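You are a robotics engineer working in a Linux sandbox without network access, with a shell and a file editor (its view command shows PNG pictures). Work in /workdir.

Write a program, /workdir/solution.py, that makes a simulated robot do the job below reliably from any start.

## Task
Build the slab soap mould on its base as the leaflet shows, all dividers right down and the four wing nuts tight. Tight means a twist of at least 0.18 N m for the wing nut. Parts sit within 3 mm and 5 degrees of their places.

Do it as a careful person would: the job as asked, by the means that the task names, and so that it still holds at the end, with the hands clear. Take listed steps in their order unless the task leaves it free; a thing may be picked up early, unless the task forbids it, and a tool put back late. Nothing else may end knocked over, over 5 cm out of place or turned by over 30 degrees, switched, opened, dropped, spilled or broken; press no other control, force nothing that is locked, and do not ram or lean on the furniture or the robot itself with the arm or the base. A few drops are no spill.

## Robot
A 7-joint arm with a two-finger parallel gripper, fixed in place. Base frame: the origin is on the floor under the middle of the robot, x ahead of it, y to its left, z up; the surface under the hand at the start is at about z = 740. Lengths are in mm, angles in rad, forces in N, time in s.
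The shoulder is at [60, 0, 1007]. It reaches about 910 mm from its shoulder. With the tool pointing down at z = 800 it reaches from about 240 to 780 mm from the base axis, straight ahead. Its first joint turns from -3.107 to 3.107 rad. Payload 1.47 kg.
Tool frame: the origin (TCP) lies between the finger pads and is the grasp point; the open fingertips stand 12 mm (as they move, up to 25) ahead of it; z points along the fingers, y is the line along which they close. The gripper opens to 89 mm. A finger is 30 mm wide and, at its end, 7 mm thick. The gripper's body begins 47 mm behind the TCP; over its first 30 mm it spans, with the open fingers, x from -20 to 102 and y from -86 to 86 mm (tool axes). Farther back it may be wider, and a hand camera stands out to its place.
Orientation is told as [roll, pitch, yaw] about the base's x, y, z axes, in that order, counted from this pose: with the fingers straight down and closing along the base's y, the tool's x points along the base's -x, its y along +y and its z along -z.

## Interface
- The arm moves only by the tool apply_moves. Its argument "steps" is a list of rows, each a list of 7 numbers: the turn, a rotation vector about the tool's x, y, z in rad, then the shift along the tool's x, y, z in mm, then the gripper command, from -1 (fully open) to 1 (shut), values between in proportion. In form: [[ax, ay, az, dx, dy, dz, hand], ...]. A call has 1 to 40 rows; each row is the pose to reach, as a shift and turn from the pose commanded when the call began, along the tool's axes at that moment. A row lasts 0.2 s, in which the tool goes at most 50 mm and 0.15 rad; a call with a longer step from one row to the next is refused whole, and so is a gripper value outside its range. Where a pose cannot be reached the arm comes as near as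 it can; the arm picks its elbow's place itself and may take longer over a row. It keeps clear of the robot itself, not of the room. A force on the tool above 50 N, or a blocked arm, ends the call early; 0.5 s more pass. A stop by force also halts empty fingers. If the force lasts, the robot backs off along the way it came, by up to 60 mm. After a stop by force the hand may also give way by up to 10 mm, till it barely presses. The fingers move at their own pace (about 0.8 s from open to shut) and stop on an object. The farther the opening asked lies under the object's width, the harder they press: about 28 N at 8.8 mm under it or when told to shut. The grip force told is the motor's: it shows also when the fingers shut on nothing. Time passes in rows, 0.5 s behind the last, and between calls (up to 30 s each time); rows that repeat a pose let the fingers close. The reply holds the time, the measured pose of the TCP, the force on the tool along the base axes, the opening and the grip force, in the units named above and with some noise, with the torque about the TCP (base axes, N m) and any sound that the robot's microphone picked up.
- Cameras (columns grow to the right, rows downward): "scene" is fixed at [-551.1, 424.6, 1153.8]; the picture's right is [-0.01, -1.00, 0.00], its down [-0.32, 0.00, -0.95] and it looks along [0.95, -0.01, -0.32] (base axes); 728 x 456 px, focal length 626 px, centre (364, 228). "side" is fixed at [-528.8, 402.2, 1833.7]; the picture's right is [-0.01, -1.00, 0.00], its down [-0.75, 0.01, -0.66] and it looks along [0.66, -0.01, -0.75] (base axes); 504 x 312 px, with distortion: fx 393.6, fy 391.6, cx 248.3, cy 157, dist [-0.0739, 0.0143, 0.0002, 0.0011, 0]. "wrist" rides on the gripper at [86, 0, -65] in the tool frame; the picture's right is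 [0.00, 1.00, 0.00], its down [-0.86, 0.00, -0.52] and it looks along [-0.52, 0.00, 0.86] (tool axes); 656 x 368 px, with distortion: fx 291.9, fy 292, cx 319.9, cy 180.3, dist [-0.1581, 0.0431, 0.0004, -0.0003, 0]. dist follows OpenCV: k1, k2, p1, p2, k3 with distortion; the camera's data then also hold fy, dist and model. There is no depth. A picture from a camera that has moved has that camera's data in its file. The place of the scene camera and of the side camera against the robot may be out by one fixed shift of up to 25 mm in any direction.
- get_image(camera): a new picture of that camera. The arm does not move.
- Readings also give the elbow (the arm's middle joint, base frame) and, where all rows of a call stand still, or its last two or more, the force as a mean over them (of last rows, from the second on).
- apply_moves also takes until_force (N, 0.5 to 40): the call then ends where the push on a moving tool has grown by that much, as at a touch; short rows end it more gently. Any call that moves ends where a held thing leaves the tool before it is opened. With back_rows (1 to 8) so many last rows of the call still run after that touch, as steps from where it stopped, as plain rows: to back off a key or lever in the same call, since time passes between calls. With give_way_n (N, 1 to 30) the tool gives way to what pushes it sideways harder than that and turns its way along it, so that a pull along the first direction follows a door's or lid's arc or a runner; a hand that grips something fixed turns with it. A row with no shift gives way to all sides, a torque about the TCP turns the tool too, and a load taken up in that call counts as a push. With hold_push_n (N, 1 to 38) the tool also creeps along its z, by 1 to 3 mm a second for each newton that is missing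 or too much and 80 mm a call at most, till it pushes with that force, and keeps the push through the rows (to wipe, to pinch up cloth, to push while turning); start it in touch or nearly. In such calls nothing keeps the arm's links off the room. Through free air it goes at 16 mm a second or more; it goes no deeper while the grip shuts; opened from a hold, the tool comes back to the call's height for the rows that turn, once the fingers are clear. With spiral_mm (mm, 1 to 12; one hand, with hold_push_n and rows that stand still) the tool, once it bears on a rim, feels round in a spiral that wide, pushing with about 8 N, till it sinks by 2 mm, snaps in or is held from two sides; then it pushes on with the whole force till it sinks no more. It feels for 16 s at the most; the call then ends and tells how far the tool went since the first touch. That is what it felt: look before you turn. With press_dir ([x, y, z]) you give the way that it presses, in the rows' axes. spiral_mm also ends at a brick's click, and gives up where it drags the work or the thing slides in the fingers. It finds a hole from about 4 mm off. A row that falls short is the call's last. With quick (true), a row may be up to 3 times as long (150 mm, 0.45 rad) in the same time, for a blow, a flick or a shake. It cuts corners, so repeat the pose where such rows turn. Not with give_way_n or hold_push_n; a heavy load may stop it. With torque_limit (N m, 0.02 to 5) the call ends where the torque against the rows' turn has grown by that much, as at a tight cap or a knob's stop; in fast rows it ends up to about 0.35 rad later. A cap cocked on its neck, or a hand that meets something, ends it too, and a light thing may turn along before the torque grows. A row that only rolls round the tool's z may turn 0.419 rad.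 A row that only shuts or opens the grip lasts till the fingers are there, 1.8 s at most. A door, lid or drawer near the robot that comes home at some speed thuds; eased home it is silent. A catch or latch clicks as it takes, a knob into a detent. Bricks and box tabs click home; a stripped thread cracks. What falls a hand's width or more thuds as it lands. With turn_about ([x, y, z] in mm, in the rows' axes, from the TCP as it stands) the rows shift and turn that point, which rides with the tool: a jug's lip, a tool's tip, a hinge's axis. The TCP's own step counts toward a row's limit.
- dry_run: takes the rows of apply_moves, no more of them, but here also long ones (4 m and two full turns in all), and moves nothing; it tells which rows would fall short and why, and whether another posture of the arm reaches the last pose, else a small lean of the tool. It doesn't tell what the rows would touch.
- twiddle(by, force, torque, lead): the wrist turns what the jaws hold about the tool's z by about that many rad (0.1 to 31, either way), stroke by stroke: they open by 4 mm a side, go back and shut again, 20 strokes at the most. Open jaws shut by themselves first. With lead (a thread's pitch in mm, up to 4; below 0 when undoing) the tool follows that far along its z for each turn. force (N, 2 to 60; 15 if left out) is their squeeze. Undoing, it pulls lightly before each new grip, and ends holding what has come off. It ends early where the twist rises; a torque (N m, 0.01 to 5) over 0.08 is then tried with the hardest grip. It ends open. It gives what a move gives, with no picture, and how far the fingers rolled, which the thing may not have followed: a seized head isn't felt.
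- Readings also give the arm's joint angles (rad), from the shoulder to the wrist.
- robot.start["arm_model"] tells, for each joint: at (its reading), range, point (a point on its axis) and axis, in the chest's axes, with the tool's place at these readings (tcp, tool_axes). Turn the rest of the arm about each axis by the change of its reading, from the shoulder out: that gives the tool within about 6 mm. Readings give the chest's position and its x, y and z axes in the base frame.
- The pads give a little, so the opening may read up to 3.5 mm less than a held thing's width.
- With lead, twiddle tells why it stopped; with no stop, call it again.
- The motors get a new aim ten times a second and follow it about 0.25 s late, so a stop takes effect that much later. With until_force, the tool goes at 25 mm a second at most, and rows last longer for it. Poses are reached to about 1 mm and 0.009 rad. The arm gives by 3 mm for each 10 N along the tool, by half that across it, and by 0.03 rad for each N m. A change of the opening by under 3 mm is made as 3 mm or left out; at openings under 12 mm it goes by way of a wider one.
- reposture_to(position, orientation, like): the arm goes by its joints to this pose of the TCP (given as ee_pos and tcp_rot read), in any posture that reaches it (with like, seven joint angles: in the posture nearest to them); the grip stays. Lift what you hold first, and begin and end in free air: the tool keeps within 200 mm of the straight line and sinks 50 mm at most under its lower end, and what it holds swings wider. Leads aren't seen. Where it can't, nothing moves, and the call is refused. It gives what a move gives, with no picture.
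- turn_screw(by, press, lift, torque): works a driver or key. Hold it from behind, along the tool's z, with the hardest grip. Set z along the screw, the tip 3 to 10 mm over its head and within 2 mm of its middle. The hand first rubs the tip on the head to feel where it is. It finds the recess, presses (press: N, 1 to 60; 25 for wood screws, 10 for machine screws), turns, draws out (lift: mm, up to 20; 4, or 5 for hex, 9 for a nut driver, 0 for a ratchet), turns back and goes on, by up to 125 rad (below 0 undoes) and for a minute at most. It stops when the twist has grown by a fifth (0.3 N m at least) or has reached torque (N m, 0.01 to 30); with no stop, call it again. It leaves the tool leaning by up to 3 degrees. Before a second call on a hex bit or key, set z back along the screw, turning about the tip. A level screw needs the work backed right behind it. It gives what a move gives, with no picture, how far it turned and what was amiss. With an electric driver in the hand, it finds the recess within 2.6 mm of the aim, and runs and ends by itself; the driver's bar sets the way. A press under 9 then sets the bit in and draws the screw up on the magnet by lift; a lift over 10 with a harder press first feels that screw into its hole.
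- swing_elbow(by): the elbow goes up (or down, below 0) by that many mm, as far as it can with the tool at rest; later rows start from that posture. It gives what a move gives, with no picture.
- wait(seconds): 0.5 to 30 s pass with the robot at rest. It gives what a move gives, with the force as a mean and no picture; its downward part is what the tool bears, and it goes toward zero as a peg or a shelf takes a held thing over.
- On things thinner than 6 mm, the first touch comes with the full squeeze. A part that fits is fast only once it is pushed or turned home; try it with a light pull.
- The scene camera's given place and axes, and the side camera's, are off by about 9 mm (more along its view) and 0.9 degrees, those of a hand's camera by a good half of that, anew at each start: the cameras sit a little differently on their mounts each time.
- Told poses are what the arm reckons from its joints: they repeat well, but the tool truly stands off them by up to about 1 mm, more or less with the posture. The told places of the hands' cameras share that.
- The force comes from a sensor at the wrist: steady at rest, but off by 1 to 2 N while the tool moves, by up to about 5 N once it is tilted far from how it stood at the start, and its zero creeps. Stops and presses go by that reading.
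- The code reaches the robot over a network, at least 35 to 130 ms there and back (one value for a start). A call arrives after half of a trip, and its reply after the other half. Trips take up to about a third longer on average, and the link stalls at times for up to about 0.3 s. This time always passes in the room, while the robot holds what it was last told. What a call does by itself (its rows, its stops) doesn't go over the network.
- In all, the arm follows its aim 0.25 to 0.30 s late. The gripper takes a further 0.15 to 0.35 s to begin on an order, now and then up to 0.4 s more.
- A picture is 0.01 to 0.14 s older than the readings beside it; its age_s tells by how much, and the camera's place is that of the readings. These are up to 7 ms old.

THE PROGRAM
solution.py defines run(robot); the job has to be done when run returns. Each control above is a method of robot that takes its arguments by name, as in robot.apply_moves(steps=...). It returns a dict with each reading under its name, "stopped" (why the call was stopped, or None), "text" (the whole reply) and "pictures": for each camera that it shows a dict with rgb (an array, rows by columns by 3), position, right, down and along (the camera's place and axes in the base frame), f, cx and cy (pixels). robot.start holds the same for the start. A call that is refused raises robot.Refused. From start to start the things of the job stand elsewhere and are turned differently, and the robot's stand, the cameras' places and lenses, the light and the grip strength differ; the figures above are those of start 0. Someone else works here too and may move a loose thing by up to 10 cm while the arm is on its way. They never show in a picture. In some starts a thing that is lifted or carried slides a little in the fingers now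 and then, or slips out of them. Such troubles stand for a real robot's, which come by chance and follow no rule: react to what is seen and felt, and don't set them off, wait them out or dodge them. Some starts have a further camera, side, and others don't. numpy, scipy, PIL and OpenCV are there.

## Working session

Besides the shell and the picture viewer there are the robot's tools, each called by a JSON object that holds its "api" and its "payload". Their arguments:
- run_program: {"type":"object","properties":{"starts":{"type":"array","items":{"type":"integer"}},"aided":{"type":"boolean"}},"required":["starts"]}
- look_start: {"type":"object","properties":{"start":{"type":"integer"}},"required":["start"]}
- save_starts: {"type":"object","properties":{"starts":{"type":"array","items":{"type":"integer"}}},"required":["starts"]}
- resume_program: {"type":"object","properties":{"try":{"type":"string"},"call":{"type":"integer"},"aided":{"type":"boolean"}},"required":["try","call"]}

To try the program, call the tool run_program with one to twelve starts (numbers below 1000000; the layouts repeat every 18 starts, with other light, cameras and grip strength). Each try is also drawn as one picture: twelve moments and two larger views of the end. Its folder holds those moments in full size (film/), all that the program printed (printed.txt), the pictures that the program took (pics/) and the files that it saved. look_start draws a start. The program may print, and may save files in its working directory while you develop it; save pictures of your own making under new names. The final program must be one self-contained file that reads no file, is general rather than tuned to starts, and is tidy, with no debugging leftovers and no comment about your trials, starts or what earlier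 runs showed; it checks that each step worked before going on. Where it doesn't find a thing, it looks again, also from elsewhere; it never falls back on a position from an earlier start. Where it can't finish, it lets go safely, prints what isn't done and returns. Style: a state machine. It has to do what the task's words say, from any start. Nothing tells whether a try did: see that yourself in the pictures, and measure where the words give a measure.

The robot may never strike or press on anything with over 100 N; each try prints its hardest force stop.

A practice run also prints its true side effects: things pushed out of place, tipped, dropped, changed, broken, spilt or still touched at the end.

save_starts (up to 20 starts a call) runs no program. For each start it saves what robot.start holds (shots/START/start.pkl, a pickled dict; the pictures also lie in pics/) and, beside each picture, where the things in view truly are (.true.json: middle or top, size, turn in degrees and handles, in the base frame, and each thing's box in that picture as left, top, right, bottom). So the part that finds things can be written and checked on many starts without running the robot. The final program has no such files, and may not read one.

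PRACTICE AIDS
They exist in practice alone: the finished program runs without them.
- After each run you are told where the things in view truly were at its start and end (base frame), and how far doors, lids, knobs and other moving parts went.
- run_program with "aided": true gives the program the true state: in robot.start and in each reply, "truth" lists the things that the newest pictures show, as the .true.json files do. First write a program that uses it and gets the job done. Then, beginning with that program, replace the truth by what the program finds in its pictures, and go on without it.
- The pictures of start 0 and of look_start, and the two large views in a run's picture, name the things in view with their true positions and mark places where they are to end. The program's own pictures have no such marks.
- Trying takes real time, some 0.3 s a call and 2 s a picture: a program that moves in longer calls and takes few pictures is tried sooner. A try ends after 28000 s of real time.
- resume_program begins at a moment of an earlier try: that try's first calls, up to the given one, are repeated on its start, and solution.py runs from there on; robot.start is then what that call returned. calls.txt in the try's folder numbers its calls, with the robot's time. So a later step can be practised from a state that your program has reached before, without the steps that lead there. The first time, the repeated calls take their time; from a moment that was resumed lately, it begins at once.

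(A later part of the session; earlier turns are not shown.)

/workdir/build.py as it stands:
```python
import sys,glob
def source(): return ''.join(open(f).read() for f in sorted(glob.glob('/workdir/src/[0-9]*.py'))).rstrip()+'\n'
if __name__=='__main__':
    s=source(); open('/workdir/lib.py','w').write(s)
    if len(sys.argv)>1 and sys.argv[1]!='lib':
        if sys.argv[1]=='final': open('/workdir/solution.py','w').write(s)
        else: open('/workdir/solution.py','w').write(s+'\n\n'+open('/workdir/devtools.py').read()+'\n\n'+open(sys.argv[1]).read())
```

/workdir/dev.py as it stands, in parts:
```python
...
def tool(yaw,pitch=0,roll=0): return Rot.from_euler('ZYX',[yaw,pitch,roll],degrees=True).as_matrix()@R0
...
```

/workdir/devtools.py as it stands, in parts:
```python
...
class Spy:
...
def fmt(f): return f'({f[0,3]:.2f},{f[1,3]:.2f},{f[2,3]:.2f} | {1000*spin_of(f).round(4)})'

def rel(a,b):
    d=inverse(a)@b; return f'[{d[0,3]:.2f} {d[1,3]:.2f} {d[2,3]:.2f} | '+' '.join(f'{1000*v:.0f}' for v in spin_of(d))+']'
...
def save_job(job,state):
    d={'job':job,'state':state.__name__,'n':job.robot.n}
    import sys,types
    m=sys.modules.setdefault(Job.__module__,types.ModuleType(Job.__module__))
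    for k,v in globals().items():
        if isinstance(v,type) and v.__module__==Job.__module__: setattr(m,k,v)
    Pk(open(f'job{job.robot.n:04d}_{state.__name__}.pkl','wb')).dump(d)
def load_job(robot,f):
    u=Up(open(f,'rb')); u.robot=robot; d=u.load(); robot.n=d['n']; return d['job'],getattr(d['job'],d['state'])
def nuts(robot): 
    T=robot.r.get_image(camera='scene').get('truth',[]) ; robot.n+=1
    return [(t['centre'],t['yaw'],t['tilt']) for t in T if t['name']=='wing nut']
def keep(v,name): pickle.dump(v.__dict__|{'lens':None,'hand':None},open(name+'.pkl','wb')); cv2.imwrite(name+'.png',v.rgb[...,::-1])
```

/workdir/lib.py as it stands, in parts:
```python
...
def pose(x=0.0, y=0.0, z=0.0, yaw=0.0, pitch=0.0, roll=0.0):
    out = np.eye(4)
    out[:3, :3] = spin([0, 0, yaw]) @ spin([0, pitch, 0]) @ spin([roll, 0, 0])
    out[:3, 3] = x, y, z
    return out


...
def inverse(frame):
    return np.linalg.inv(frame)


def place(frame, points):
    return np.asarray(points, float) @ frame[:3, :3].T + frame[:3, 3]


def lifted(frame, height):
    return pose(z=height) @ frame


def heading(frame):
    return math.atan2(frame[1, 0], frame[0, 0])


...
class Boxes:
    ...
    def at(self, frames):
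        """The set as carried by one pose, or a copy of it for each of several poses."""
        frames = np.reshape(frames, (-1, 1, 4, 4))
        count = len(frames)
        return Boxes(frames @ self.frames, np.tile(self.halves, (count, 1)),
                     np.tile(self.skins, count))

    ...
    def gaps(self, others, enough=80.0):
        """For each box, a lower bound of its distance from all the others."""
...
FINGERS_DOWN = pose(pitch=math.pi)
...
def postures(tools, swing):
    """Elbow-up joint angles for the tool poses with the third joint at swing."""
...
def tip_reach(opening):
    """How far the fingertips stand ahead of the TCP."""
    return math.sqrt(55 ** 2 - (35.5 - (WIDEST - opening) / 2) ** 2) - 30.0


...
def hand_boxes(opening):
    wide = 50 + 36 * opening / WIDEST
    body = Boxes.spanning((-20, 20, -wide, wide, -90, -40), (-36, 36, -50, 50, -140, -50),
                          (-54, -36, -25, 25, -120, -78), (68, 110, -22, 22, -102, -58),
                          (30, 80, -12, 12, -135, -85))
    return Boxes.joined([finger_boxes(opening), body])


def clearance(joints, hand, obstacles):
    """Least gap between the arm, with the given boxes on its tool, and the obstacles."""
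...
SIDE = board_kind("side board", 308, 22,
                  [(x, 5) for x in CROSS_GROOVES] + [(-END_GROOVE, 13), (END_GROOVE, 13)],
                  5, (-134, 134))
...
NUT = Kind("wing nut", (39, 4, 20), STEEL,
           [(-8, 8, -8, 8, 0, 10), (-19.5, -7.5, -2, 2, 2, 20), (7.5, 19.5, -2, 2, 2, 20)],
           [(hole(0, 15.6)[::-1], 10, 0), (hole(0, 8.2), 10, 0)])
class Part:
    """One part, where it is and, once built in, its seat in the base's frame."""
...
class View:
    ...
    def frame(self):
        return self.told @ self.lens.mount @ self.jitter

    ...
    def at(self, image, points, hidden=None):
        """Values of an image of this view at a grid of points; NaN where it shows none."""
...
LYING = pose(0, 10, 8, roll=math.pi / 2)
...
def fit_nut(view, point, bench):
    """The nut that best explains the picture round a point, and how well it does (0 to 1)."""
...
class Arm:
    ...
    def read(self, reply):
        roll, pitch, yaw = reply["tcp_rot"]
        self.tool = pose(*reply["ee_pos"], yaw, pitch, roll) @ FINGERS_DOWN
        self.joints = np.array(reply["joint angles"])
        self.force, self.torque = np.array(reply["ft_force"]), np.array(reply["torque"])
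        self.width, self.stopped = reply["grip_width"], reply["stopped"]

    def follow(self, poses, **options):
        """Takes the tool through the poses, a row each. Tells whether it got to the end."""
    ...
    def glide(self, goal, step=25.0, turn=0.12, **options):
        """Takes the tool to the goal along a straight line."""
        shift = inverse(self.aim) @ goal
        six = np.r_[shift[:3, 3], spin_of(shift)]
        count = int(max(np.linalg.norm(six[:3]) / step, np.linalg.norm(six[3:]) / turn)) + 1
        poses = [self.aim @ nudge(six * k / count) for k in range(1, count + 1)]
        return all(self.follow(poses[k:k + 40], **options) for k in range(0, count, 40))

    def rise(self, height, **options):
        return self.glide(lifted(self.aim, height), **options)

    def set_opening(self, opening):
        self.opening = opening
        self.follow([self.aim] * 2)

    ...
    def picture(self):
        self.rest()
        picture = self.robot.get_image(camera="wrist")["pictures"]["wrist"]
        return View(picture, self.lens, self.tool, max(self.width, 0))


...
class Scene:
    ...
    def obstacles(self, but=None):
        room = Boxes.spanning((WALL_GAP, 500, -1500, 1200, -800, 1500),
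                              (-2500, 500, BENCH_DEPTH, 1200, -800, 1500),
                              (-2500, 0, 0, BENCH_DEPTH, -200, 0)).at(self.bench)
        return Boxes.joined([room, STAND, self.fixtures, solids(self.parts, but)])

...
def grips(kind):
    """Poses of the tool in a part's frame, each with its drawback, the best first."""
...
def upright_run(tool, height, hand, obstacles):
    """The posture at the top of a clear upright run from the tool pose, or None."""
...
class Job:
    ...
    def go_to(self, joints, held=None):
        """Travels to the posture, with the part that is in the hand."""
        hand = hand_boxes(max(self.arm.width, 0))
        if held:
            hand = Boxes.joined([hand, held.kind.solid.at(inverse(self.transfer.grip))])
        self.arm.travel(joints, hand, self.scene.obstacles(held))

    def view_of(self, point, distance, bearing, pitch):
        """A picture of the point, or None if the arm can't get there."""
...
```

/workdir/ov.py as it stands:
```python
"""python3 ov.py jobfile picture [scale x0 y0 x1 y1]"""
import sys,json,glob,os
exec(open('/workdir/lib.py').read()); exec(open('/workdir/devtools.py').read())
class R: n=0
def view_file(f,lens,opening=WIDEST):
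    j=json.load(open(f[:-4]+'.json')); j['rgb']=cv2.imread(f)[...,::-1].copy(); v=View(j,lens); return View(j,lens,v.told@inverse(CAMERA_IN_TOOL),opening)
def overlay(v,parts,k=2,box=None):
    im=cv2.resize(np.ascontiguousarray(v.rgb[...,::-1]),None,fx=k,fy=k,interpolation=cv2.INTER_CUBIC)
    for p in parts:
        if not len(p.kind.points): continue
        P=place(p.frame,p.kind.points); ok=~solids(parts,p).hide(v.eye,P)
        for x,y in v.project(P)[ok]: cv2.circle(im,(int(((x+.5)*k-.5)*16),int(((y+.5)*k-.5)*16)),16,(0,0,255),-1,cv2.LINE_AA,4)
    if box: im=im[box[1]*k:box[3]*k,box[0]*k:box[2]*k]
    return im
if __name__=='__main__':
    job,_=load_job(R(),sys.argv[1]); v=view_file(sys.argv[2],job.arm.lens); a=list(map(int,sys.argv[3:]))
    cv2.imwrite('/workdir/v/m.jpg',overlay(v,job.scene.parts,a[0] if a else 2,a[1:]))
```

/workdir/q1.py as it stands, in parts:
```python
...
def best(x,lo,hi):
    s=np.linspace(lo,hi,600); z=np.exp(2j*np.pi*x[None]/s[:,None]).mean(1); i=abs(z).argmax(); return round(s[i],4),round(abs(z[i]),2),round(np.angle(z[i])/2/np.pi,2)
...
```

{"api": "resume_program", "payload": {"try": "015_start0", "call": 365, "aided": true}}

```text
start 0: the program ran to its end; ended at 719 s after 9 calls; force stops 0; side effects: slab nut is still touched; picture: runs/016_start0/film.png
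truly, at the start (base frame, mm): mould base middle [361.0, 449.0, 791.0], turned -33.0 degrees; side board middle [170.0, 551.0, 765.0], turned -136.0 degrees; end board middle [138.0, 655.0, 765.0], turned -137.0 degrees; clamp bar middle [183.0, 356.0, 747.0], turned -139.0 degrees; side board middle [129.0, 591.0, 765.0], turned -137.0 degrees; end board middle [110.0, 711.0, 765.0], turned -123.0 degrees; clamp bar middle [366.0, 175.0, 747.0], turned 46.0 degrees; long divider middle [609.0, 194.0, 779.0], turned 42.0 degrees; long divider middle [631.0, 170.0, 779.0], turned 42.0 degrees; cross divider middle [523.0, 289.0, 779.0], turned 42.0 degrees; cross divider middle [545.0, 265.0, 779.0], turned 42.0 degrees; cross divider middle [566.0, 241.0, 779.0], turned 42.0 degrees; cross divider middle [588.0, 217.0, 779.0], turned 42.0 degrees; wing nut middle [378.0, 73.0, 748.0], turned 5.0 degrees; wing nut middle [472.0, 20.0, 748.0], turned -73.0 degrees; wing nut middle [500.0, 82.0, 750.0], turned 37.0 degrees
truly, at the end (base frame, mm): mould base middle [360.0, 448.0, 791.0], turned -34.0 degrees; side board middle [311.0, 373.0, 787.0], turned -34.0 degrees; end board middle [266.0, 512.0, 787.0], turned -124.0 degrees; clamp bar middle [249.0, 522.0, 819.0], turned -34.0 degrees; side board middle [411.0, 523.0, 787.0], turned 146.0 degrees; end board middle [456.0, 385.0, 787.0], turned 56.0 degrees; clamp bar middle [472.0, 374.0, 819.0], turned 146.0 degrees; long divider middle [376.0, 471.0, 795.0], turned -34.0 degrees; long divider middle [346.0, 426.0, 795.0], turned -34.0 degrees; cross divider middle [416.0, 413.0, 795.0], turned 56.0 degrees; cross divider middle [307.0, 486.0, 795.0], turned 56.0 degrees; cross divider middle [380.0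, 437.0, 795.0], turned 56.0 degrees; cross divider middle [343.0, 461.0, 795.0], turned 56.0 degrees; wing nut middle [378.0, 73.0, 748.0], turned 5.0 degrees; wing nut middle [472.0, 20.0, 748.0], turned -73.0 degrees; wing nut middle [422.0, 299.0, 844.0], turned 61.0 degrees
#366 twiddl n=0 {'by': 6.28, 'force': 15, 'torque': 0.3, 'lead': 1.25} t=594 (32.7) p=[422.0, 298.8, 868.8] r=[0.002, -0.007, 1.126] F=[-0.1, 0.0, 0.1] M=[-0.03, -0.01, 0.0] w=12.8 0.0 q=[ 0.62  0.12  0.07  2.2  -0.01  0.82  2.71] fingers rolled: 6.283 strokes: 3
tw 367 [-0.06 -0.13 9.74 | 15 -3 3001] [-0.1  0.2  0.2] [-0.04 -0.01  0.  ] 12.8 None [([422.0, 299.0, 844.0], 65.0, 0)]
-0.1, 0.2, 0.2]
mean force: [-0.03, 0.19, 0.27]
torque: [-0.04, -0.01, 0.0]
grip_width: 12.8
grip_force: 0.1
joint angles: [0.618, 0.124, 0.073, 2.196, -0.007, 0.817, 2.71]
elbow: [130.2, 53.9, 1291.0]
chest position: [0.2, 0.1, 1006.9]
chest axes: [[1.0, 0.0, 0.0], [0.0, 1.0, 0.0], [0.0, 0.0, 1.0]]
#369 twiddl n=0 {'by': 12.6, 'force': 15, 'torque': 0.3, 'lead': 1.25} t=653 (85.6) p=[422.1, 299.9, 868.6] r=[-0.005, 0.016, -2.047] F=[-0.4, 0.2, 1.4] M=[-0.02, 0.02, 0.0] w=12.8 0.1 q=[ 0.35  0.13  0.34  2.2  -0.04  0.81 -0.37] fingers rolled: 12.601 strokes: 6
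tw 370 [0.97 -0.57 9.94 | 6 19 -109] [-0.1 -0.1  1.3] [-0.01  0.04  0.  ] 12.8 None [([423.0, 299.0, 844.0], -117.0, 0)]
#372 twiddl n=0 {'by': 31, 'force': 15, 'torque': 0.3, 'lead': 1.25} t=718 (101.4) p=[421.6, 298.6, 867.7] r=[0.005, -0.005, 1.072] F=[0.0, 0.2, 1.0] M=[-0.04, 0.0, 0.0] w=12.8 0.1 q=[ 0.53  0.13  0.16  2.2  -0.02  0.82  2.77] fingers rolled: 18.85 strokes: 7
tw 373 [-0.36 -0.40 10.84 | 12 -8 3055] [-0.1  0.2  0.7] [-0.05 -0.01  0.  ] 12.8 None [([422.0, 299.0, 844.0], 61.0, 0)]
```

```bash
cd /workdir; cat > x_b.py <<'E'
def run(robot):
    robot=Spy(robot,False); job,_=load_job(robot,'/workdir/runs/015_start0/job0365_choose.pkl'); arm=job.arm; sc=job.scene; LOUD[0]=True
    def st(tag): print(tag,robot.n,round(time.time()-robot.t0),rel(job.top,arm.tool),arm.force,arm.torque,arm.width,robot.last['grip_force'],(arm.stopped or '')[:90],[l for l in robot.last['text'].split('\n') if 'sound' in l or 'heard' in l])
    end=job.top@pose(z=8.7,yaw=3.0)
    for k in range(22):
        arm.set_opening(48)
        arm.follow([end@pose(yaw=-a) for a in np.linspace(0,math.pi,9)[1:]])
        arm.set_opening(13)
        start=arm.aim; end=end@pose(z=.5*(k<14))
        ok=arm.follow([end@pose(yaw=-math.pi+a) for a in np.linspace(0,math.pi,12)[1:]],torque_limit=.12)
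        st(k)
        if k%4==0 or not ok: print(nuts(robot)[-1:])
        if not ok: break
    arm.aim=arm.tool.copy(); save_job(job,job.choose)
    for k in range(6):
        arm.follow([arm.aim@pose(yaw=.05)]*2); st('step')
        if abs(arm.torque[2])>.5: break
    print(nuts(robot)[-1:])
E
python3 build.py x_b.py
```

```text
(no output)
```

{"api": "resume_program", "payload": {"try": "015_start0", "call": 365, "aided": true}}

```text
start 0: the program ran to its end; ended at 675 s after 59 calls; force stops 0; side effects: slab nut is still touched; picture: runs/017_start0/film.png
truly, at the start (base frame, mm): mould base middle [361.0, 449.0, 791.0], turned -33.0 degrees; side board middle [170.0, 551.0, 765.0], turned -136.0 degrees; end board middle [138.0, 655.0, 765.0], turned -137.0 degrees; clamp bar middle [183.0, 356.0, 747.0], turned -139.0 degrees; side board middle [129.0, 591.0, 765.0], turned -137.0 degrees; end board middle [110.0, 711.0, 765.0], turned -123.0 degrees; clamp bar middle [366.0, 175.0, 747.0], turned 46.0 degrees; long divider middle [609.0, 194.0, 779.0], turned 42.0 degrees; long divider middle [631.0, 170.0, 779.0], turned 42.0 degrees; cross divider middle [523.0, 289.0, 779.0], turned 42.0 degrees; cross divider middle [545.0, 265.0, 779.0], turned 42.0 degrees; cross divider middle [566.0, 241.0, 779.0], turned 42.0 degrees; cross divider middle [588.0, 217.0, 779.0], turned 42.0 degrees; wing nut middle [378.0, 73.0, 748.0], turned 5.0 degrees; wing nut middle [472.0, 20.0, 748.0], turned -73.0 degrees; wing nut middle [500.0, 82.0, 750.0], turned 37.0 degrees
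truly, at the end (base frame, mm): mould base middle [361.0, 448.0, 791.0], turned -34.0 degrees; side board middle [311.0, 373.0, 787.0], turned -34.0 degrees; end board middle [266.0, 512.0, 787.0], turned -124.0 degrees; clamp bar middle [249.0, 523.0, 819.0], turned -34.0 degrees; side board middle [411.0, 524.0, 787.0], turned 146.0 degrees; end board middle [457.0, 386.0, 787.0], turned 56.0 degrees; clamp bar middle [472.0, 375.0, 819.0], turned 146.0 degrees; long divider middle [376.0, 471.0, 795.0], turned -34.0 degrees; long divider middle [347.0, 426.0, 795.0], turned -34.0 degrees; cross divider middle [417.0, 413.0, 795.0], turned 57.0 degrees; cross divider middle [307.0, 486.0, 795.0], turned 57.0 degrees; cross divider middle [380.0, 437.0, 795.0], turned 56.0 degrees; cross divider middle [344.0, 461.0, 795.0], turned 56.0 degrees; wing nut middle [378.0, 73.0, 748.0], turned 5.0 degrees; wing nut middle [472.0, 20.0, 748.0], turned -73.0 degrees; wing nut middle [422.0, 299.0, 837.0], turned 129.0 degrees
0 369 5 [-0.14 0.29 11.14 | -3 1 3001] [-0.3  0.5  0. ] [ 0.02 -0.03  0.04] 13.7 1.1  []
[([422.0, 299.0, 844.0], -97.0, 0)]
1 374 14 [0.08 0.26 11.14 | -4 -7 3001] [-0.3  0.3  0.2] [-0.02  0.    0.03] 13.9 0.8  []
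2 378 21 [0.50 -0.01 11.84 | -4 -7 2998] [-0.1  0.   0.3] [-0.06 -0.03  0.03] 13.2 1.3  []
3 382 27 [0.42 0.04 12.54 | -9 -2 3000] [-0.3  0.1  0.4] [-0.06  0.03  0.05] 13.2 0.6  []
4 386 35 [-0.11 0.51 12.94 | -3 -2 3001] [0.1 0.4 0.4] [-0.06  0.01  0.03] 13.7 0.7  []
[([422.0, 299.0, 841.0], -97.0, 0)]
5 391 43 [0.23 0.29 13.24 | -6 -2 3001] [ 0.4 -0.3  0.2] [-0.02  0.07  0.03] 12.8 1.1  []
6 395 51 [0.20 0.07 13.24 | -2 -2 3003] [-0.6  0.2  0.4] [-0.03  0.01  0.04] 13.2 1.3  []
7 399 59 [-0.05 0.24 14.34 | -12 1 2999] [0.5 0.6 0. ] [0.   0.02 0.03] 13.2 0.9  []
8 403 67 [0.29 0.01 14.64 | -3 1 3000] [-0.1 -0.8  0.4] [0.02 0.02 0.04] 13.7 0.8  []
[([422.0, 299.0, 839.0], -97.0, 0)]
9 408 77 [0.29 0.01 15.14 | -6 -2 3000] [ 0.  -0.3  0.9] [-0.04  0.03  0.03] 12.8 1.1  []
10 412 87 [0.26 0.15 16.14 | -9 -3 3005] [0.2 0.4 0.3] [0.02 0.03 0.04] 13.2 0.3  []
11 416 95 [0.46 0.26 16.04 | 1 -1 1919] [ 0.  -0.1  0.7] [0.   0.   0.27] 8.8 9.2 stopped in row 9: the torque grew by the amount asked; the commanded pose is now the measu []
[([422.0, 299.0, 837.0], 134.0, 0)]
step 418 96 [0.54 0.21 16.04 | 1 -1 1970] [-0.1 -0.5  0.3] [ 0.05 -0.01  0.02] 12.4 0.0 stopped in row 2: the held thing left the tool; the commanded pose is now the measured one []
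step 419 96 [0.54 0.21 16.04 | 1 -1 2017] [-0.2 -0.2  0.4] [ 0.02 -0.02  0.  ] 12.4 0.0  []
step 420 97 [0.54 0.21 15.94 | 1 -2 2064] [ 0.  -0.3  0.4] [0.03 0.   0.01] 12.4 0.0  []
step 421 99 [0.49 0.13 15.94 | 1 -2 2116] [ 0.  -0.1  0.3] [0.01 0.05 0.1 ] 13.9 3.4  []
step 422 101 [0.46 0.26 15.94 | 2 -0 2171] [ 0.1 -0.3  0.5] [0.03 0.03 0.01] 12.8 0.1  []
step 423 102 [0.40 0.18 15.94 | 2 -1 2214] [0.2 0.  0.3] [-0.01  0.04  0.09] 13.9 2.5  []
[([422.0, 299.0, 837.0], 129.0, 0)]
```

```bash
cd /workdir; cat > x_b.py <<'E'
def run(robot):
    robot=Spy(robot,False); job,_=load_job(robot,'/workdir/runs/017_start0/job0417_choose.pkl'); arm=job.arm; sc=job.scene; LOUD[0]=True
    def st(tag): print(tag,robot.n,round(time.time()-robot.t0),rel(job.top,arm.tool),arm.force,arm.torque,arm.width,robot.last['grip_force'],(arm.stopped or '')[:60],[l for l in robot.last['text'].split('\n') if 'sound' in l or 'heard' in l],nuts(robot)[-1:])
    arm.set_opening(50); st('open')
    arm.glide(job.top@pose(z=17,yaw=1.919-.13-math.pi/2)); arm.set_opening(0); st('shut')
    for k in range(12):
        arm.follow([arm.aim@pose(yaw=.08)]*2); st('step')
        if abs(arm.torque[2])>.7: break
    arm.set_opening(50); st('open')
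E
python3 build.py x_b.py; ls runs/017_start0/*.pkl
```

```text
runs/017_start0/job0417_choose.pkl
```

{"api": "resume_program", "payload": {"try": "017_start0", "call": 417, "aided": true}}

```text
start 0: the program ran to its end; ended at 691 s after 31 calls; force stops 0; side effects: none; picture: runs/018_start0/film.png
truly, at the start (base frame, mm): mould base middle [361.0, 449.0, 791.0], turned -33.0 degrees; side board middle [170.0, 551.0, 765.0], turned -136.0 degrees; end board middle [138.0, 655.0, 765.0], turned -137.0 degrees; clamp bar middle [183.0, 356.0, 747.0], turned -139.0 degrees; side board middle [129.0, 591.0, 765.0], turned -137.0 degrees; end board middle [110.0, 711.0, 765.0], turned -123.0 degrees; clamp bar middle [366.0, 175.0, 747.0], turned 46.0 degrees; long divider middle [609.0, 194.0, 779.0], turned 42.0 degrees; long divider middle [631.0, 170.0, 779.0], turned 42.0 degrees; cross divider middle [523.0, 289.0, 779.0], turned 42.0 degrees; cross divider middle [545.0, 265.0, 779.0], turned 42.0 degrees; cross divider middle [566.0, 241.0, 779.0], turned 42.0 degrees; cross divider middle [588.0, 217.0, 779.0], turned 42.0 degrees; wing nut middle [378.0, 73.0, 748.0], turned 5.0 degrees; wing nut middle [472.0, 20.0, 748.0], turned -73.0 degrees; wing nut middle [500.0, 82.0, 750.0], turned 37.0 degrees
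truly, at the end (base frame, mm): mould base middle [361.0, 448.0, 791.0], turned -34.0 degrees; side board middle [311.0, 373.0, 787.0], turned -34.0 degrees; end board middle [266.0, 512.0, 787.0], turned -123.0 degrees; clamp bar middle [249.0, 523.0, 819.0], turned -34.0 degrees; side board middle [411.0, 524.0, 787.0], turned 146.0 degrees; end board middle [457.0, 386.0, 787.0], turned 56.0 degrees; clamp bar middle [472.0, 375.0, 819.0], turned 146.0 degrees; long divider middle [376.0, 471.0, 795.0], turned -34.0 degrees; long divider middle [347.0, 426.0, 795.0], turned -34.0 degrees; cross divider middle [417.0, 413.0, 795.0], turned 57.0 degrees; cross divider middle [307.0, 486.0, 795.0], turned 57.0 degrees; cross divider middle [380.0, 437.0, 795.0], turned 56.0 degrees; cross divider middle [344.0, 461.0, 795.0], turned 56.0 degrees; wing nut middle [378.0, 73.0, 748.0], turned 5.0 degrees; wing nut middle [472.0, 20.0, 748.0], turned -73.0 degrees; wing nut middle [422.0, 299.0, 837.0], turned 170.0 degrees
open 418 1 [0.43 0.04 16.14 | 0 -2 1916] [ 0.3 -0.2  0.5] [0.02 0.05 0.  ] 49.9 0.1  [] [([422.0, 299.0, 837.0], 134.0, 0)]
shut 421 4 [0.13 -0.24 16.74 | 3 -4 219] [ 1.8 -1.9  0.6] [-0.05 -0.01 -0.03] 38.9 27.9  [] [([422.0, 299.0, 837.0], 134.0, 0)]
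step 423 7 [0.21 -0.29 16.74 | 1 -4 291] [ 0.5 -1.4  3. ] [-0.06  0.04  0.31] 38.9 28.2  [] [([422.0, 299.0, 837.0], 131.0, 0)]
step 425 10 [0.30 -0.35 16.74 | 2 -4 366] [ 1.3 -0.8  1. ] [-0.05  0.04  0.28] 39.1 27.4  [] [([422.0, 299.0, 837.0], 127.0, 0)]
step 427 12 [0.30 -0.35 16.74 | 0 -4 450] [ 0.4 -0.9  0.7] [-0.06 -0.04  0.26] 39.1 27.7  [] [([422.0, 299.0, 837.0], 125.0, 0)]
step 429 14 [0.30 -0.35 16.74 | 3 -4 530] [0.2 0.1 0.7] [-0.02  0.05  0.21] 39.1 28.2  [] [([422.0, 299.0, 837.0], 124.0, 0)]
step 431 17 [0.30 -0.35 16.74 | 3 -4 617] [-0.1  0.   0.5] [-0.08 -0.02  0.13] 38.9 27.6  [] [([422.0, 299.0, 837.0], 124.0, 0)]
step 433 19 [0.38 -0.40 16.74 | 1 -2 698] [-0.1  0.2  0.6] [-0.07  0.02  0.08] 37.9 27.5  [] [([422.0, 299.0, 837.0], 124.0, 0)]
step 435 21 [0.38 -0.40 16.74 | 1 -2 776] [ 0.  -0.4  0.7] [ 0.07  0.02 -0.1 ] 37.2 27.6  [] [([422.0, 299.0, 837.0], 124.0, 0)]
step 437 23 [0.38 -0.40 16.74 | 1 -1 859] [ 0.  -0.1  0.7] [-0.08 -0.04 -0.15] 36.4 27.9  [] [([422.0, 299.0, 837.0], 124.0, 0)]
step 439 25 [0.54 -0.15 16.74 | 2 2 947] [2.7 1.  0.5] [-0.02  0.   -0.25] 34.8 27.9  [] [([422.0, 299.0, 837.0], 125.0, 0)]
step 441 27 [0.32 -0.49 16.74 | 3 1 1025] [-0.4  0.5  0.7] [-0.02  0.01 -0.3 ] 33.1 27.8  [] [([422.0, 299.0, 837.0], 125.0, 0)]
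step 443 29 [0.60 0.29 17.34 | 3 4 1099] [3.  1.  0.4] [ 0.    0.01 -0.06] 7.6 28.2  [] [([422.0, 299.0, 837.0], 170.0, 0)]
step 445 33 [0.49 0.13 17.24 | 2 -1 1176] [ 2.8 -0.1  0.3] [ 0.04 -0.03  0.01] 7.6 27.8  [] [([422.0, 299.0, 837.0], 170.0, 0)]
open 447 34 [0.33 -0.12 17.44 | 3 1 1178] [0.1 0.  0.3] [-0.01  0.02  0.  ] 50.4 0.1  [] [([422.0, 299.0, 837.0], 170.0, 0)]
```

```bash
cd /workdir; cat > x_b.py <<'E'
def run(robot):
    robot=Spy(robot,False); job,_=load_job(robot,'/workdir/runs/017_start0/job0417_choose.pkl'); arm=job.arm; sc=job.scene; LOUD[0]=True
    def st(tag): print(tag,robot.n,round(time.time()-robot.t0),rel(job.top,arm.tool),arm.force,arm.torque,arm.width,robot.last['grip_force'],(arm.stopped or '')[:60],[l for l in robot.last['text'].split('\n') if 'sound' in l or 'heard' in l],nuts(robot)[-1:])
    arm.set_opening(50); st('open')
    arm.glide(job.top@pose(z=15.5,yaw=1.919-.13)); arm.set_opening(10); st('shut')
    for k in range(16):
        arm.follow([arm.aim@pose(yaw=.08)]*2); st('step')
        if abs(arm.torque[2])>.9: break
    arm.set_opening(50); st('open')
E
python3 build.py x_b.py
```

```text
(no output)
```

{"api": "resume_program", "payload": {"try": "017_start0", "call": 417, "aided": true}}

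```text
start 0: the program ran to its end; ended at 695 s after 37 calls; force stops 0; side effects: none; picture: runs/019_start0/film.png
truly, at the start (base frame, mm): mould base middle [361.0, 449.0, 791.0], turned -33.0 degrees; side board middle [170.0, 551.0, 765.0], turned -136.0 degrees; end board middle [138.0, 655.0, 765.0], turned -137.0 degrees; clamp bar middle [183.0, 356.0, 747.0], turned -139.0 degrees; side board middle [129.0, 591.0, 765.0], turned -137.0 degrees; end board middle [110.0, 711.0, 765.0], turned -123.0 degrees; clamp bar middle [366.0, 175.0, 747.0], turned 46.0 degrees; long divider middle [609.0, 194.0, 779.0], turned 42.0 degrees; long divider middle [631.0, 170.0, 779.0], turned 42.0 degrees; cross divider middle [523.0, 289.0, 779.0], turned 42.0 degrees; cross divider middle [545.0, 265.0, 779.0], turned 42.0 degrees; cross divider middle [566.0, 241.0, 779.0], turned 42.0 degrees; cross divider middle [588.0, 217.0, 779.0], turned 42.0 degrees; wing nut middle [378.0, 73.0, 748.0], turned 5.0 degrees; wing nut middle [472.0, 20.0, 748.0], turned -73.0 degrees; wing nut middle [500.0, 82.0, 750.0], turned 37.0 degrees
truly, at the end (base frame, mm): mould base middle [360.0, 448.0, 791.0], turned -34.0 degrees; side board middle [311.0, 373.0, 787.0], turned -34.0 degrees; end board middle [266.0, 512.0, 787.0], turned -124.0 degrees; clamp bar middle [249.0, 523.0, 819.0], turned -34.0 degrees; side board middle [411.0, 524.0, 787.0], turned 146.0 degrees; end board middle [457.0, 385.0, 787.0], turned 56.0 degrees; clamp bar middle [472.0, 375.0, 819.0], turned 146.0 degrees; long divider middle [376.0, 471.0, 795.0], turned -34.0 degrees; long divider middle [347.0, 426.0, 795.0], turned -34.0 degrees; cross divider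 middle [417.0, 413.0, 795.0], turned 56.0 degrees; cross divider middle [307.0, 486.0, 795.0], turned 56.0 degrees; cross divider middle [380.0, 437.0, 795.0], turned 56.0 degrees; cross divider middle [343.0, 461.0, 795.0], turned 56.0 degrees; wing nut middle [378.0, 73.0, 748.0], turned 5.0 degrees; wing nut middle [472.0, 20.0, 748.0], turned -73.0 degrees; wing nut middle [422.0, 299.0, 837.0], turned 93.0 degrees
open 418 1 [0.43 0.04 16.14 | 0 -2 1916] [ 0.3 -0.2  0.5] [0.02 0.05 0.  ] 49.9 0.1  [] [([422.0, 299.0, 837.0], 134.0, 0)]
shut 421 2 [-0.18 -0.51 16.14 | -0 -1 1788] [ 0.4 -0.2  0.4] [0.02 0.06 0.01] 10.0 0.1  [] [([422.0, 299.0, 837.0], 134.0, 0)]
step 423 3 [-0.21 -0.38 16.14 | 1 0 1870] [0.2 0.  0.3] [-0.01  0.04  0.  ] 10.0 0.1  [] [([422.0, 299.0, 837.0], 134.0, 0)]
step 425 3 [-0.21 -0.38 16.14 | 2 0 1945] [ 0.2 -0.5  0.5] [0.06 0.03 0.01] 10.0 0.0  [] [([422.0, 299.0, 837.0], 134.0, 0)]
step 427 5 [0.38 -0.40 16.04 | 3 2 2024] [1.4 1.3 0.5] [0.02 0.03 0.07] 11.2 1.6  [] [([422.0, 299.0, 837.0], 134.0, 0)]
step 429 8 [0.38 -0.40 15.54 | 3 2 2113] [0.4 0.5 1. ] [-0.04  0.07  0.07] 10.3 2.4  [] [([422.0, 299.0, 837.0], 128.0, 0)]
step 431 11 [0.15 -0.01 15.64 | 0 6 2176] [0.2 0.4 0.6] [-0.06 -0.03  0.31] 7.9 19.8  [] [([422.0, 299.0, 837.0], 120.0, 0)]
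step 433 12 [0.46 -0.46 15.84 | 1 -4 2259] [1.9 0.3 0.6] [ 0.01 -0.03  0.49] 10.3 17.0  [] [([422.0, 299.0, 837.0], 117.0, 0)]
step 435 14 [0.43 -0.32 15.94 | 1 -4 2348] [ 0.  -0.3  0.7] [0.03 0.01 0.  ] 13.9 2.8 stopped in row 2: the held thing left the tool; the commande [] [([422.0, 299.0, 837.0], 117.0, 0)]
step 437 16 [0.65 -0.35 16.04 | 2 -4 2431] [0.1 0.  0.5] [-0.01  0.02  0.  ] 12.4 1.2 stopped in row 2: the held thing left the tool; the commande [] [([422.0, 299.0, 837.0], 108.0, 0)]
step 439 18 [0.82 -1.18 16.04 | 3 -1 2492] [ 0.8 -0.2  0.5] [-0.01  0.06  0.69] 11.2 22.8  [] [([422.0, 299.0, 837.0], 105.0, 0)]
step 441 20 [0.80 -1.04 16.14 | 3 -1 2588] [0.1 0.  0.6] [0.   0.03 0.  ] 16.8 1.7 stopped in row 2: the held thing left the tool; the commande [] [([422.0, 299.0, 837.0], 104.0, 0)]
step 443 22 [0.93 -1.37 16.14 | 1 2 2650] [0.1 0.1 0.6] [-0.12 -0.02  0.63] 13.7 18.6  [] [([422.0, 299.0, 837.0], 103.0, 0)]
step 445 25 [1.02 -1.43 16.13 | 4 1 2731] [0.7 2.3 0.7] [-0.08 -0.03  0.61] 14.8 18.0  [] [([422.0, 299.0, 837.0], 100.0, 0)]
step 447 27 [0.82 -1.18 16.04 | 4 1 2809] [0.2 0.5 0.6] [-0.01  0.06  0.68] 16.1 17.4  [] [([422.0, 299.0, 837.0], 98.0, 0)]
step 449 30 [1.16 -1.40 16.03 | 5 3 2888] [ 0.2 -0.5  0.7] [-0.19 -0.07  0.64] 17.6 17.9  [] [([422.0, 299.0, 837.0], 96.0, 0)]
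step 451 32 [0.91 -1.23 16.04 | 5 3 2964] [1.  0.7 0.7] [-0.06  0.04  0.95] 18.8 21.5  [] [([422.0, 299.0, 837.0], 94.0, 0)]
open 453 34 [0.91 -1.23 16.04 | 5 3 2991] [-0.1  0.   0.4] [-0.01 -0.01  0.  ] 49.9 0.0  [] [([422.0, 299.0, 837.0], 93.0, 0)]
```

```bash
cd /workdir
cat > x_b.py <<'E'
def run(robot):
    robot=Spy(robot,False); job,_=load_job(robot,'/workdir/runs/013_start0/job0326_choose.pkl'); arm=job.arm; sc=job.scene; LOUD[0]=True
    def st(tag): print(tag,robot.n,round(time.time()-robot.t0),arm.tool[:3,3],arm.force,arm.torque,arm.width,robot.last['grip_force'],(arm.stopped or '')[:60],[l for l in robot.last['text'].split('\n') if 'sound' in l or 'heard' in l],nuts(robot))
    arm.set_opening(51); h=heading(sc.bench)
    v=job.view_of(np.array([378,73,745.]),165,h+math.pi/2,.54)
    nut,q=fit_nut(v,[378,73,740],sc.bench); print(fmt(nut.frame),q)
    hand=hand_boxes(51); a,b=math.radians(10),math.radians(58)
    w=nut.frame[:3,2]; tips=place(nut.frame,[0,0,14.25])
    # camera (tool +x) towards the wings, leaning that way
    tool=pose(*tips,math.atan2(w[1],w[0])+math.pi,-a)@FINGERS_DOWN@pose(-5,0,-tip_reach(39)+3.2)
    print('tool x',tool[:3,0],w,'z',tool[:3,2],'lowest',place(tool,[[15,0,tip_reach(39)],[-15,0,tip_reach(39)]])[:,2])
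    j=upright_run(tool,40,hand,sc.obstacles()); print(j)
    job.go_to(j); arm.glide(lifted(tool,22)); arm.glide(tool,step=4,until_force=4); st('down'); arm.set_opening(0); st('shut')
    grip=inverse(nut.frame)@arm.tool; arm.rise(40); keep(arm.picture(),'a'); st('up')
    rest=math.pi/2-a-b; best=None
    for yaw in np.arange(0,6.28,.52):
        for sgn in (1,-1):
            g=sc.bench@pose(-430,70,8*math.sin(rest)+.5,yaw)@pose(roll=sgn*rest)@grip
            if abs(-g[2,2]-math.cos(b))<.02:
                j=upright_run(g,40,hand_boxes(45),sc.obstacles()); print(round(yaw,1),j if j is None else j.round(1))
                if j is not None and (best is None or abs(j[4])<abs(best[0][4])): best=j,g
    job.go_to(best[0]); st('over'); arm.glide(lifted(best[1],6)); arm.glide(lifted(best[1],-3),step=1.5,until_force=3); print(rel(best[1],arm.tool)); st('set'); arm.set_opening(52); st('open'); arm.rise(50); st('off')
    side=sc.built[0]; grip=grips(SIDE)[0][1]; arm.set_opening(33)
    for _,grip in grips(SIDE)[:2]:
        j=upright_run(side.frame@grip,65,hand_boxes(33),sc.obstacles(side))
        if j is not None: break
    job.go_to(j); arm.glide(lifted(side.frame@grip,38)); arm.glide(side.frame@grip,step=5,until_force=5); arm.set_opening(0); st('grip')
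    for k in range(4):
        arm.glide(pose(*(-22*sc.bench[:3,1]-18*sc.bench[:3,0]))@arm.aim,step=6); st('drag')
    arm.set_opening(33); arm.rise(65)
E
python3 build.py x_b.py
```

```text
(no output)
```

{"api": "resume_program", "payload": {"try": "013_start0", "call": 326, "aided": true}}

```text
start 0: the program crashed; ended at 536 s after 17 calls; force stops 0; side effects: slab nut is still touched; picture: runs/020_start0/film.png
truly, at the start (base frame, mm): mould base middle [361.0, 449.0, 791.0], turned -33.0 degrees; side board middle [170.0, 551.0, 765.0], turned -136.0 degrees; end board middle [138.0, 655.0, 765.0], turned -137.0 degrees; clamp bar middle [183.0, 356.0, 747.0], turned -139.0 degrees; side board middle [129.0, 591.0, 765.0], turned -137.0 degrees; end board middle [110.0, 711.0, 765.0], turned -123.0 degrees; clamp bar middle [366.0, 175.0, 747.0], turned 46.0 degrees; long divider middle [609.0, 194.0, 779.0], turned 42.0 degrees; long divider middle [631.0, 170.0, 779.0], turned 42.0 degrees; cross divider middle [523.0, 289.0, 779.0], turned 42.0 degrees; cross divider middle [545.0, 265.0, 779.0], turned 42.0 degrees; cross divider middle [566.0, 241.0, 779.0], turned 42.0 degrees; cross divider middle [588.0, 217.0, 779.0], turned 42.0 degrees; wing nut middle [378.0, 73.0, 748.0], turned 5.0 degrees; wing nut middle [472.0, 20.0, 748.0], turned -73.0 degrees; wing nut middle [500.0, 82.0, 750.0], turned 37.0 degrees
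truly, at the end (base frame, mm): mould base middle [361.0, 449.0, 791.0], turned -33.0 degrees; side board middle [312.0, 374.0, 787.0], turned -33.0 degrees; end board middle [267.0, 512.0, 787.0], turned -123.0 degrees; clamp bar middle [249.0, 522.0, 819.0], turned -34.0 degrees; side board middle [411.0, 524.0, 787.0], turned 147.0 degrees; end board middle [457.0, 386.0, 787.0], turned 57.0 degrees; clamp bar middle [473.0, 376.0, 819.0], turned 146.0 degrees; long divider middle [377.0, 472.0, 795.0], turned -33.0 degrees; long divider middle [347.0, 427.0, 795.0], turned -33.0 degrees; cross divider middle [417.0, 413.0, 795.0], turned 57.0 degrees; cross divider middle [307.0, 486.0, 795.0], turned 57.0 degrees; cross divider middle [381.0, 437.0, 795.0], turned 57.0 degrees; cross divider middle [344.0, 461.0, 795.0], turned 57.0 degrees; wing nut middle [378.0, 73.0, 788.0], turned 5.0 degrees; wing nut middle [472.0, 20.0, 748.0], turned -73.0 degrees; wing nut middle [500.0, 82.0, 750.0], turned 37.0 degrees
(377.87,83.02,748.00 | [1569.9   60.6   60.6]) 0.8601335287094116
tool x [ 0.08 -0.98 -0.17] [ 0.08 -1.    0.  ] z [-0.01  0.17 -0.98] lowest [743.11 748.32]
[ 0.15 -0.17  0.    2.75  0.33  0.57  1.36]
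down 336 5 [379.1  70.4 769.3] [0.  0.1 0.5] [-0.02  0.01  0.01] 51.1 0.1  [] [([378.0, 73.0, 748.0], 5.0, 90), ([472.0, 20.0, 748.0], -73.0, 90), ([500.0, 82.0, 750.0], 37.0, 0)]
shut 338 7 [378.9  70.3 769.3] [0.  0.  0.7] [-0.02 -0.01  0.01] 39.1 27.9  [] [([379.0, 73.0, 748.0], 5.0, 90), ([472.0, 20.0, 748.0], -73.0, 90), ([500.0, 82.0, 750.0], 37.0, 0)]
up 342 8 [378.7  70.  809.2] [0.1 0.1 0.1] [-0.04  0.02  0.01] 39.1 27.7  [] [([378.0, 73.0, 788.0], 5.0, 90), ([472.0, 20.0, 748.0], -73.0, 90), ([500.0, 82.0, 750.0], 37.0, 0)]
0.0 None
0.5 None
1.0 None
1.6 None
2.1 None
2.6 None
3.1 None
3.6 None
4.2 None
4.7 None
5.2 None
5.7 None
6.2 None
Traceback (most recent call last):
  File "solution.py", line 1345, in run
    job.go_to(best[0]); st('over'); arm.glide(lifted(best[1],6)); arm.glide(lifted(best[1],-3),step=1.5,until_force=3); print(rel(best[1],arm.tool)); st('set'); arm.set_opening(52); st('open'); arm.rise(50); st('off')
              ~~~~^^^
TypeError: 'NoneType' object is not subscriptable
```

```bash
cd /workdir; cat > q2.py <<'E'
exec(open('ov.py').read().split("if __name__")[0])
job,_=load_job(R(),'runs/013_start0/job0326_choose.pkl'); sc=job.scene; O=sc.obstacles()
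nut=Part(NUT,pose(378,73)@LYING); w=nut.frame[:3,2]; tips=place(nut.frame,[0,0,14.25]); a=math.radians(10)
tool=pose(*tips,math.atan2(w[1],w[0])+math.pi,-a)@FINGERS_DOWN@pose(-5,0,-tip_reach(39)+3.2); grip=inverse(nut.frame)@tool
for b in (50,58):
  rest=math.pi/2-a-math.radians(b)
  for yaw in np.arange(0,6.28,.52):
    for sgn in (1,-1):
        g=sc.bench@pose(-430,70,8*math.sin(rest)+.5,yaw)@pose(roll=sgn*rest)@grip
        if abs(-g[2,2]-math.cos(math.radians(b)))<.02:
            j,ok=postures(g,0); print(b,round(yaw,1),sgn,g[2,0].round(2),hand_boxes(45).at(g).gaps(O).round(),ok,j.round(1),clearance(j,hand_boxes(45),O).round())
E
python3 q2.py
```

```text
50 0.0 1 0.77 [ -0.   7.  29.  -0.   7.  29.  21. -16. -14.  80.  50.] [False] [[ 0.9  0.6  0.   2.   0.1  1.5 -3.1]] [-16.]
50 0.5 1 0.77 [ -0.   7.  29.  -0.   7.  29.  16. -24. -13.  80.  45.] [False] [[ 1.1  0.6  0.   2.  -0.1  1.5  3. ]] [-24.]
50 1.0 1 0.77 [-0.  7. 29. -0.  7. 29. 13. -5. 16. 80. 63.] [ True] [[ 1.3  0.5  0.   2.1 -0.4  1.3  2.9]] [-5.]
50 1.6 1 0.77 [-0.  7. 29. -0.  7. 29. 37. 12. 35. 80. 67.] [ True] [[ 1.5  0.4  0.   2.4 -0.7  1.2  2.8]] [-36.]
50 2.1 1 0.77 [-0.  7. 29. -0.  7. 29. 27. -7.  9. 80. 52.] [ True] [[ 1.5  0.2  0.   2.7 -1.1  1.   2.8]] [-37.]
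50 2.6 1 0.77 [-0.  7. 29. -0.  7. 29. 35. 31. 35. 80. 80.] [ True] [[ 1.5  0.   0.   2.9 -1.7  0.8  2.9]] [-0.]
50 3.1 1 0.77 [-0.  7. 29. -0.  7. 29. 37. 31. 43. 80. 80.] [False] [[ 1.2 -0.1  0.   3.  -2.7  0.7  3. ]] [-0.]
50 3.6 1 0.77 [-0.  7. 29. -0.  7. 29. 37. 31. 35. 80. 80.] [False] [[ 0.8 -0.1  0.   3.   2.6  0.7 -3. ]] [-3.]
50 4.2 1 0.77 [-0.  7. 29. -0.  7. 29. 37. 31. 35. 80. 80.] [ True] [[ 0.5  0.   0.   2.9  1.7  0.8 -2.9]] [-0.]
50 4.7 1 0.77 [-0.  7. 29. -0.  7. 29. 37. 31. 35. 80. 80.] [ True] [[ 0.5  0.2  0.   2.6  1.1  1.  -2.8]] [-0.]
50 5.2 1 0.77 [-0.  7. 29. -0.  7. 29. 32. 31. 35. 80. 80.] [ True] [[ 0.6  0.4  0.   2.4  0.7  1.2 -2.8]] [-0.]
50 5.7 1 0.77 [ -0.   7.  29.  -0.   7.  29.  11. -11.   8.  80.  58.] [ True] [[ 0.7  0.5  0.   2.1  0.4  1.4 -2.9]] [-11.]
50 6.2 1 0.77 [ -0.   7.  29.  -0.   7.  29.  19. -21. -14.  80.  45.] [False] [[ 0.9  0.6  0.   2.   0.1  1.5 -3.1]] [-21.]
58 0.0 1 0.85 [ -2.   4.  22.  -2.   4.  22.  14. -33. -21.  71.  33.] [False] [[ 0.9  0.7  0.   1.8  0.1  1.6 -3.1]] [-33.]
58 0.5 1 0.85 [ -2.   4.  22.  -2.   4.  22.   7. -34. -19.  70.  27.] [False] [[ 1.1  0.7  0.   1.8 -0.1  1.6  3. ]] [-34.]
58 1.0 1 0.85 [ -2.   4.  22.  -2.   4.  22.   7. -12.   6.  80.  48.] [ True] [[ 1.3  0.6  0.   2.  -0.4  1.5  2.9]] [-21.]
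58 1.6 1 0.85 [-2.  4. 22. -2.  4. 22. 28. 12. 19. 80. 56.] [ True] [[ 1.5  0.5  0.   2.3 -0.7  1.3  2.8]] [-45.]
58 2.1 1 0.85 [ -2.   4.  22.  -2.   4.  22.  20. -16.   3.  80.  37.] [ True] [[ 1.6  0.3  0.   2.6 -1.1  1.1  2.9]] [-31.]
58 2.6 1 0.85 [-2.  4. 22. -2.  4. 22. 28. 19. 19. 80. 76.] [False] [[ 1.6  0.1  0.   2.9 -1.7  1.   3. ]] [-2.]
58 3.1 1 0.85 [-2.  4. 22. -2.  4. 22. 28. 19. 35. 80. 80.] [False] [[ 1.3  0.   0.   3.1 -2.6  1.   3.1]] [-6.]
58 3.6 1 0.85 [-2.  4. 22. -2.  4. 22. 28. 19. 20. 80. 80.] [False] [[ 0.7  0.   0.   3.1  2.5  1.  -3.1]] [-11.]
58 4.2 1 0.85 [-2.  4. 22. -2.  4. 22. 28. 19. 19. 80. 80.] [False] [[ 0.4  0.2  0.   2.9  1.6  1.  -3. ]] [-2.]
58 4.7 1 0.85 [-2.  4. 22. -2.  4. 22. 28. 19. 19. 80. 80.] [ True] [[ 0.4  0.3  0.   2.6  1.1  1.1 -2.9]] [-2.]
58 5.2 1 0.85 [-2.  4. 22. -2.  4. 22. 27. 19. 19. 80. 80.] [ True] [[ 0.5  0.5  0.   2.3  0.7  1.3 -2.8]] [-2.]
58 5.7 1 0.85 [ -2.   4.  22.  -2.   4.  22.   6. -19.  -2.  80.  42.] [ True] [[ 0.7  0.6  0.   2.   0.4  1.5 -2.9]] [-21.]
58 6.2 1 0.85 [ -2.   4.  22.  -2.   4.  22.  12. -34. -21.  71.  29.] [False] [[ 0.9  0.7  0.   1.8  0.1  1.6 -3.1]] [-34.]
```

```bash
cd /workdir; sed -i 's/pose(-5,0,-tip_reach(39)+3.2)/pose(4,0,-tip_reach(39)+3)/; s/print(round(yaw,1),j if j is None else j.round(1))/pass/' x_b.py; python3 build.py x_b.py
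```

```text
(no output)
```

{"api": "resume_program", "payload": {"try": "013_start0", "call": 326, "aided": true}}

```text
start 0: the program crashed; ended at 537 s after 18 calls; force stops 0; side effects: slab nut is still touched; picture: runs/021_start0/film.png
truly, at the start (base frame, mm): mould base middle [361.0, 449.0, 791.0], turned -33.0 degrees; side board middle [170.0, 551.0, 765.0], turned -136.0 degrees; end board middle [138.0, 655.0, 765.0], turned -137.0 degrees; clamp bar middle [183.0, 356.0, 747.0], turned -139.0 degrees; side board middle [129.0, 591.0, 765.0], turned -137.0 degrees; end board middle [110.0, 711.0, 765.0], turned -123.0 degrees; clamp bar middle [366.0, 175.0, 747.0], turned 46.0 degrees; long divider middle [609.0, 194.0, 779.0], turned 42.0 degrees; long divider middle [631.0, 170.0, 779.0], turned 42.0 degrees; cross divider middle [523.0, 289.0, 779.0], turned 42.0 degrees; cross divider middle [545.0, 265.0, 779.0], turned 42.0 degrees; cross divider middle [566.0, 241.0, 779.0], turned 42.0 degrees; cross divider middle [588.0, 217.0, 779.0], turned 42.0 degrees; wing nut middle [378.0, 73.0, 748.0], turned 5.0 degrees; wing nut middle [472.0, 20.0, 748.0], turned -73.0 degrees; wing nut middle [500.0, 82.0, 750.0], turned 37.0 degrees
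truly, at the end (base frame, mm): mould base middle [361.0, 449.0, 791.0], turned -33.0 degrees; side board middle [312.0, 374.0, 787.0], turned -33.0 degrees; end board middle [267.0, 512.0, 787.0], turned -123.0 degrees; clamp bar middle [249.0, 522.0, 819.0], turned -34.0 degrees; side board middle [411.0, 524.0, 787.0], turned 147.0 degrees; end board middle [457.0, 386.0, 787.0], turned 57.0 degrees; clamp bar middle [473.0, 376.0, 819.0], turned 146.0 degrees; long divider middle [377.0, 472.0, 795.0], turned -33.0 degrees; long divider middle [347.0, 427.0, 795.0], turned -33.0 degrees; cross divider middle [417.0, 413.0, 795.0], turned 57.0 degrees; cross divider middle [307.0, 486.0, 795.0], turned 57.0 degrees; cross divider middle [381.0, 437.0, 795.0], turned 57.0 degrees; cross divider middle [344.0, 461.0, 795.0], turned 57.0 degrees; wing nut middle [378.0, 73.0, 787.0], turned 6.0 degrees; wing nut middle [472.0, 20.0, 748.0], turned -73.0 degrees; wing nut middle [500.0, 82.0, 750.0], turned 37.0 degrees
(377.85,82.94,748.00 | [1569.9   62.7   62.7]) 0.8645052313804626
tool x [ 0.08 -0.98 -0.17] [ 0.08 -1.    0.  ] z [-0.01  0.17 -0.98] lowest [741.75 746.96]
[ 0.12 -0.16  0.    2.75  0.33  0.57  1.33]
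down 336 5 [379.7  60.7 768.2] [0.3 0.2 0.7] [-0.05  0.06  0.03] 51.1 0.0  [] [([378.0, 73.0, 748.0], 5.0, 90), ([472.0, 20.0, 748.0], -73.0, 90), ([500.0, 82.0, 750.0], 37.0, 0)]
shut 338 6 [379.8  60.7 768.4] [0.  0.  0.6] [-0.03  0.03  0.01] 38.9 27.7  [] [([379.0, 73.0, 748.0], 6.0, 90), ([472.0, 20.0, 748.0], -73.0, 90), ([500.0, 82.0, 750.0], 37.0, 0)]
up 342 8 [379.2  61.  807.7] [ 0.1  0.4 -0.2] [-0.06  0.02  0.01] 38.9 27.4  [] [([378.0, 73.0, 787.0], 6.0, 90), ([472.0, 20.0, 748.0], -73.0, 90), ([500.0, 82.0, 750.0], 37.0, 0)]
#344 reposture_to REFUSED it found no way there; nothing moved
Traceback (most recent call last):
  File "solution.py", line 1345, in run
    job.go_to(best[0]); st('over'); arm.glide(lifted(best[1],6)); arm.glide(lifted(best[1],-3),step=1.5,until_force=3); print(rel(best[1],arm.tool)); st('set'); arm.set_opening(52); st('open'); arm.rise(50); st('off')
    ~~~~~~~~~^^^^^^^^^
  File "solution.py", line 1149, in go_to
    self.arm.travel(joints, hand, self.scene.obstacles(held))
    ~~~~~~~~~~~~~~~^^^^^^^^^^^^^^^^^^^^^^^^^^^^^^^^^^^^^^^^^^
  File "solution.py", line 971, in travel
    self.repose(joints)
    ~~~~~~~~~~~^^^^^^^^
  File "solution.py", line 976, in repose
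    self.read(self.robot.reposture_to(position=goal[:3, 3].tolist(),
              ~~~~~~~~~~~~~~~~~~~~~~~^^^^^^^^^^^^^^^^^^^^^^^^^^^^^^^
  File "solution.py", line 1279, in call
    try: r=f(**k)
           ~^^^^^
Refused: it found no way there; nothing moved
```

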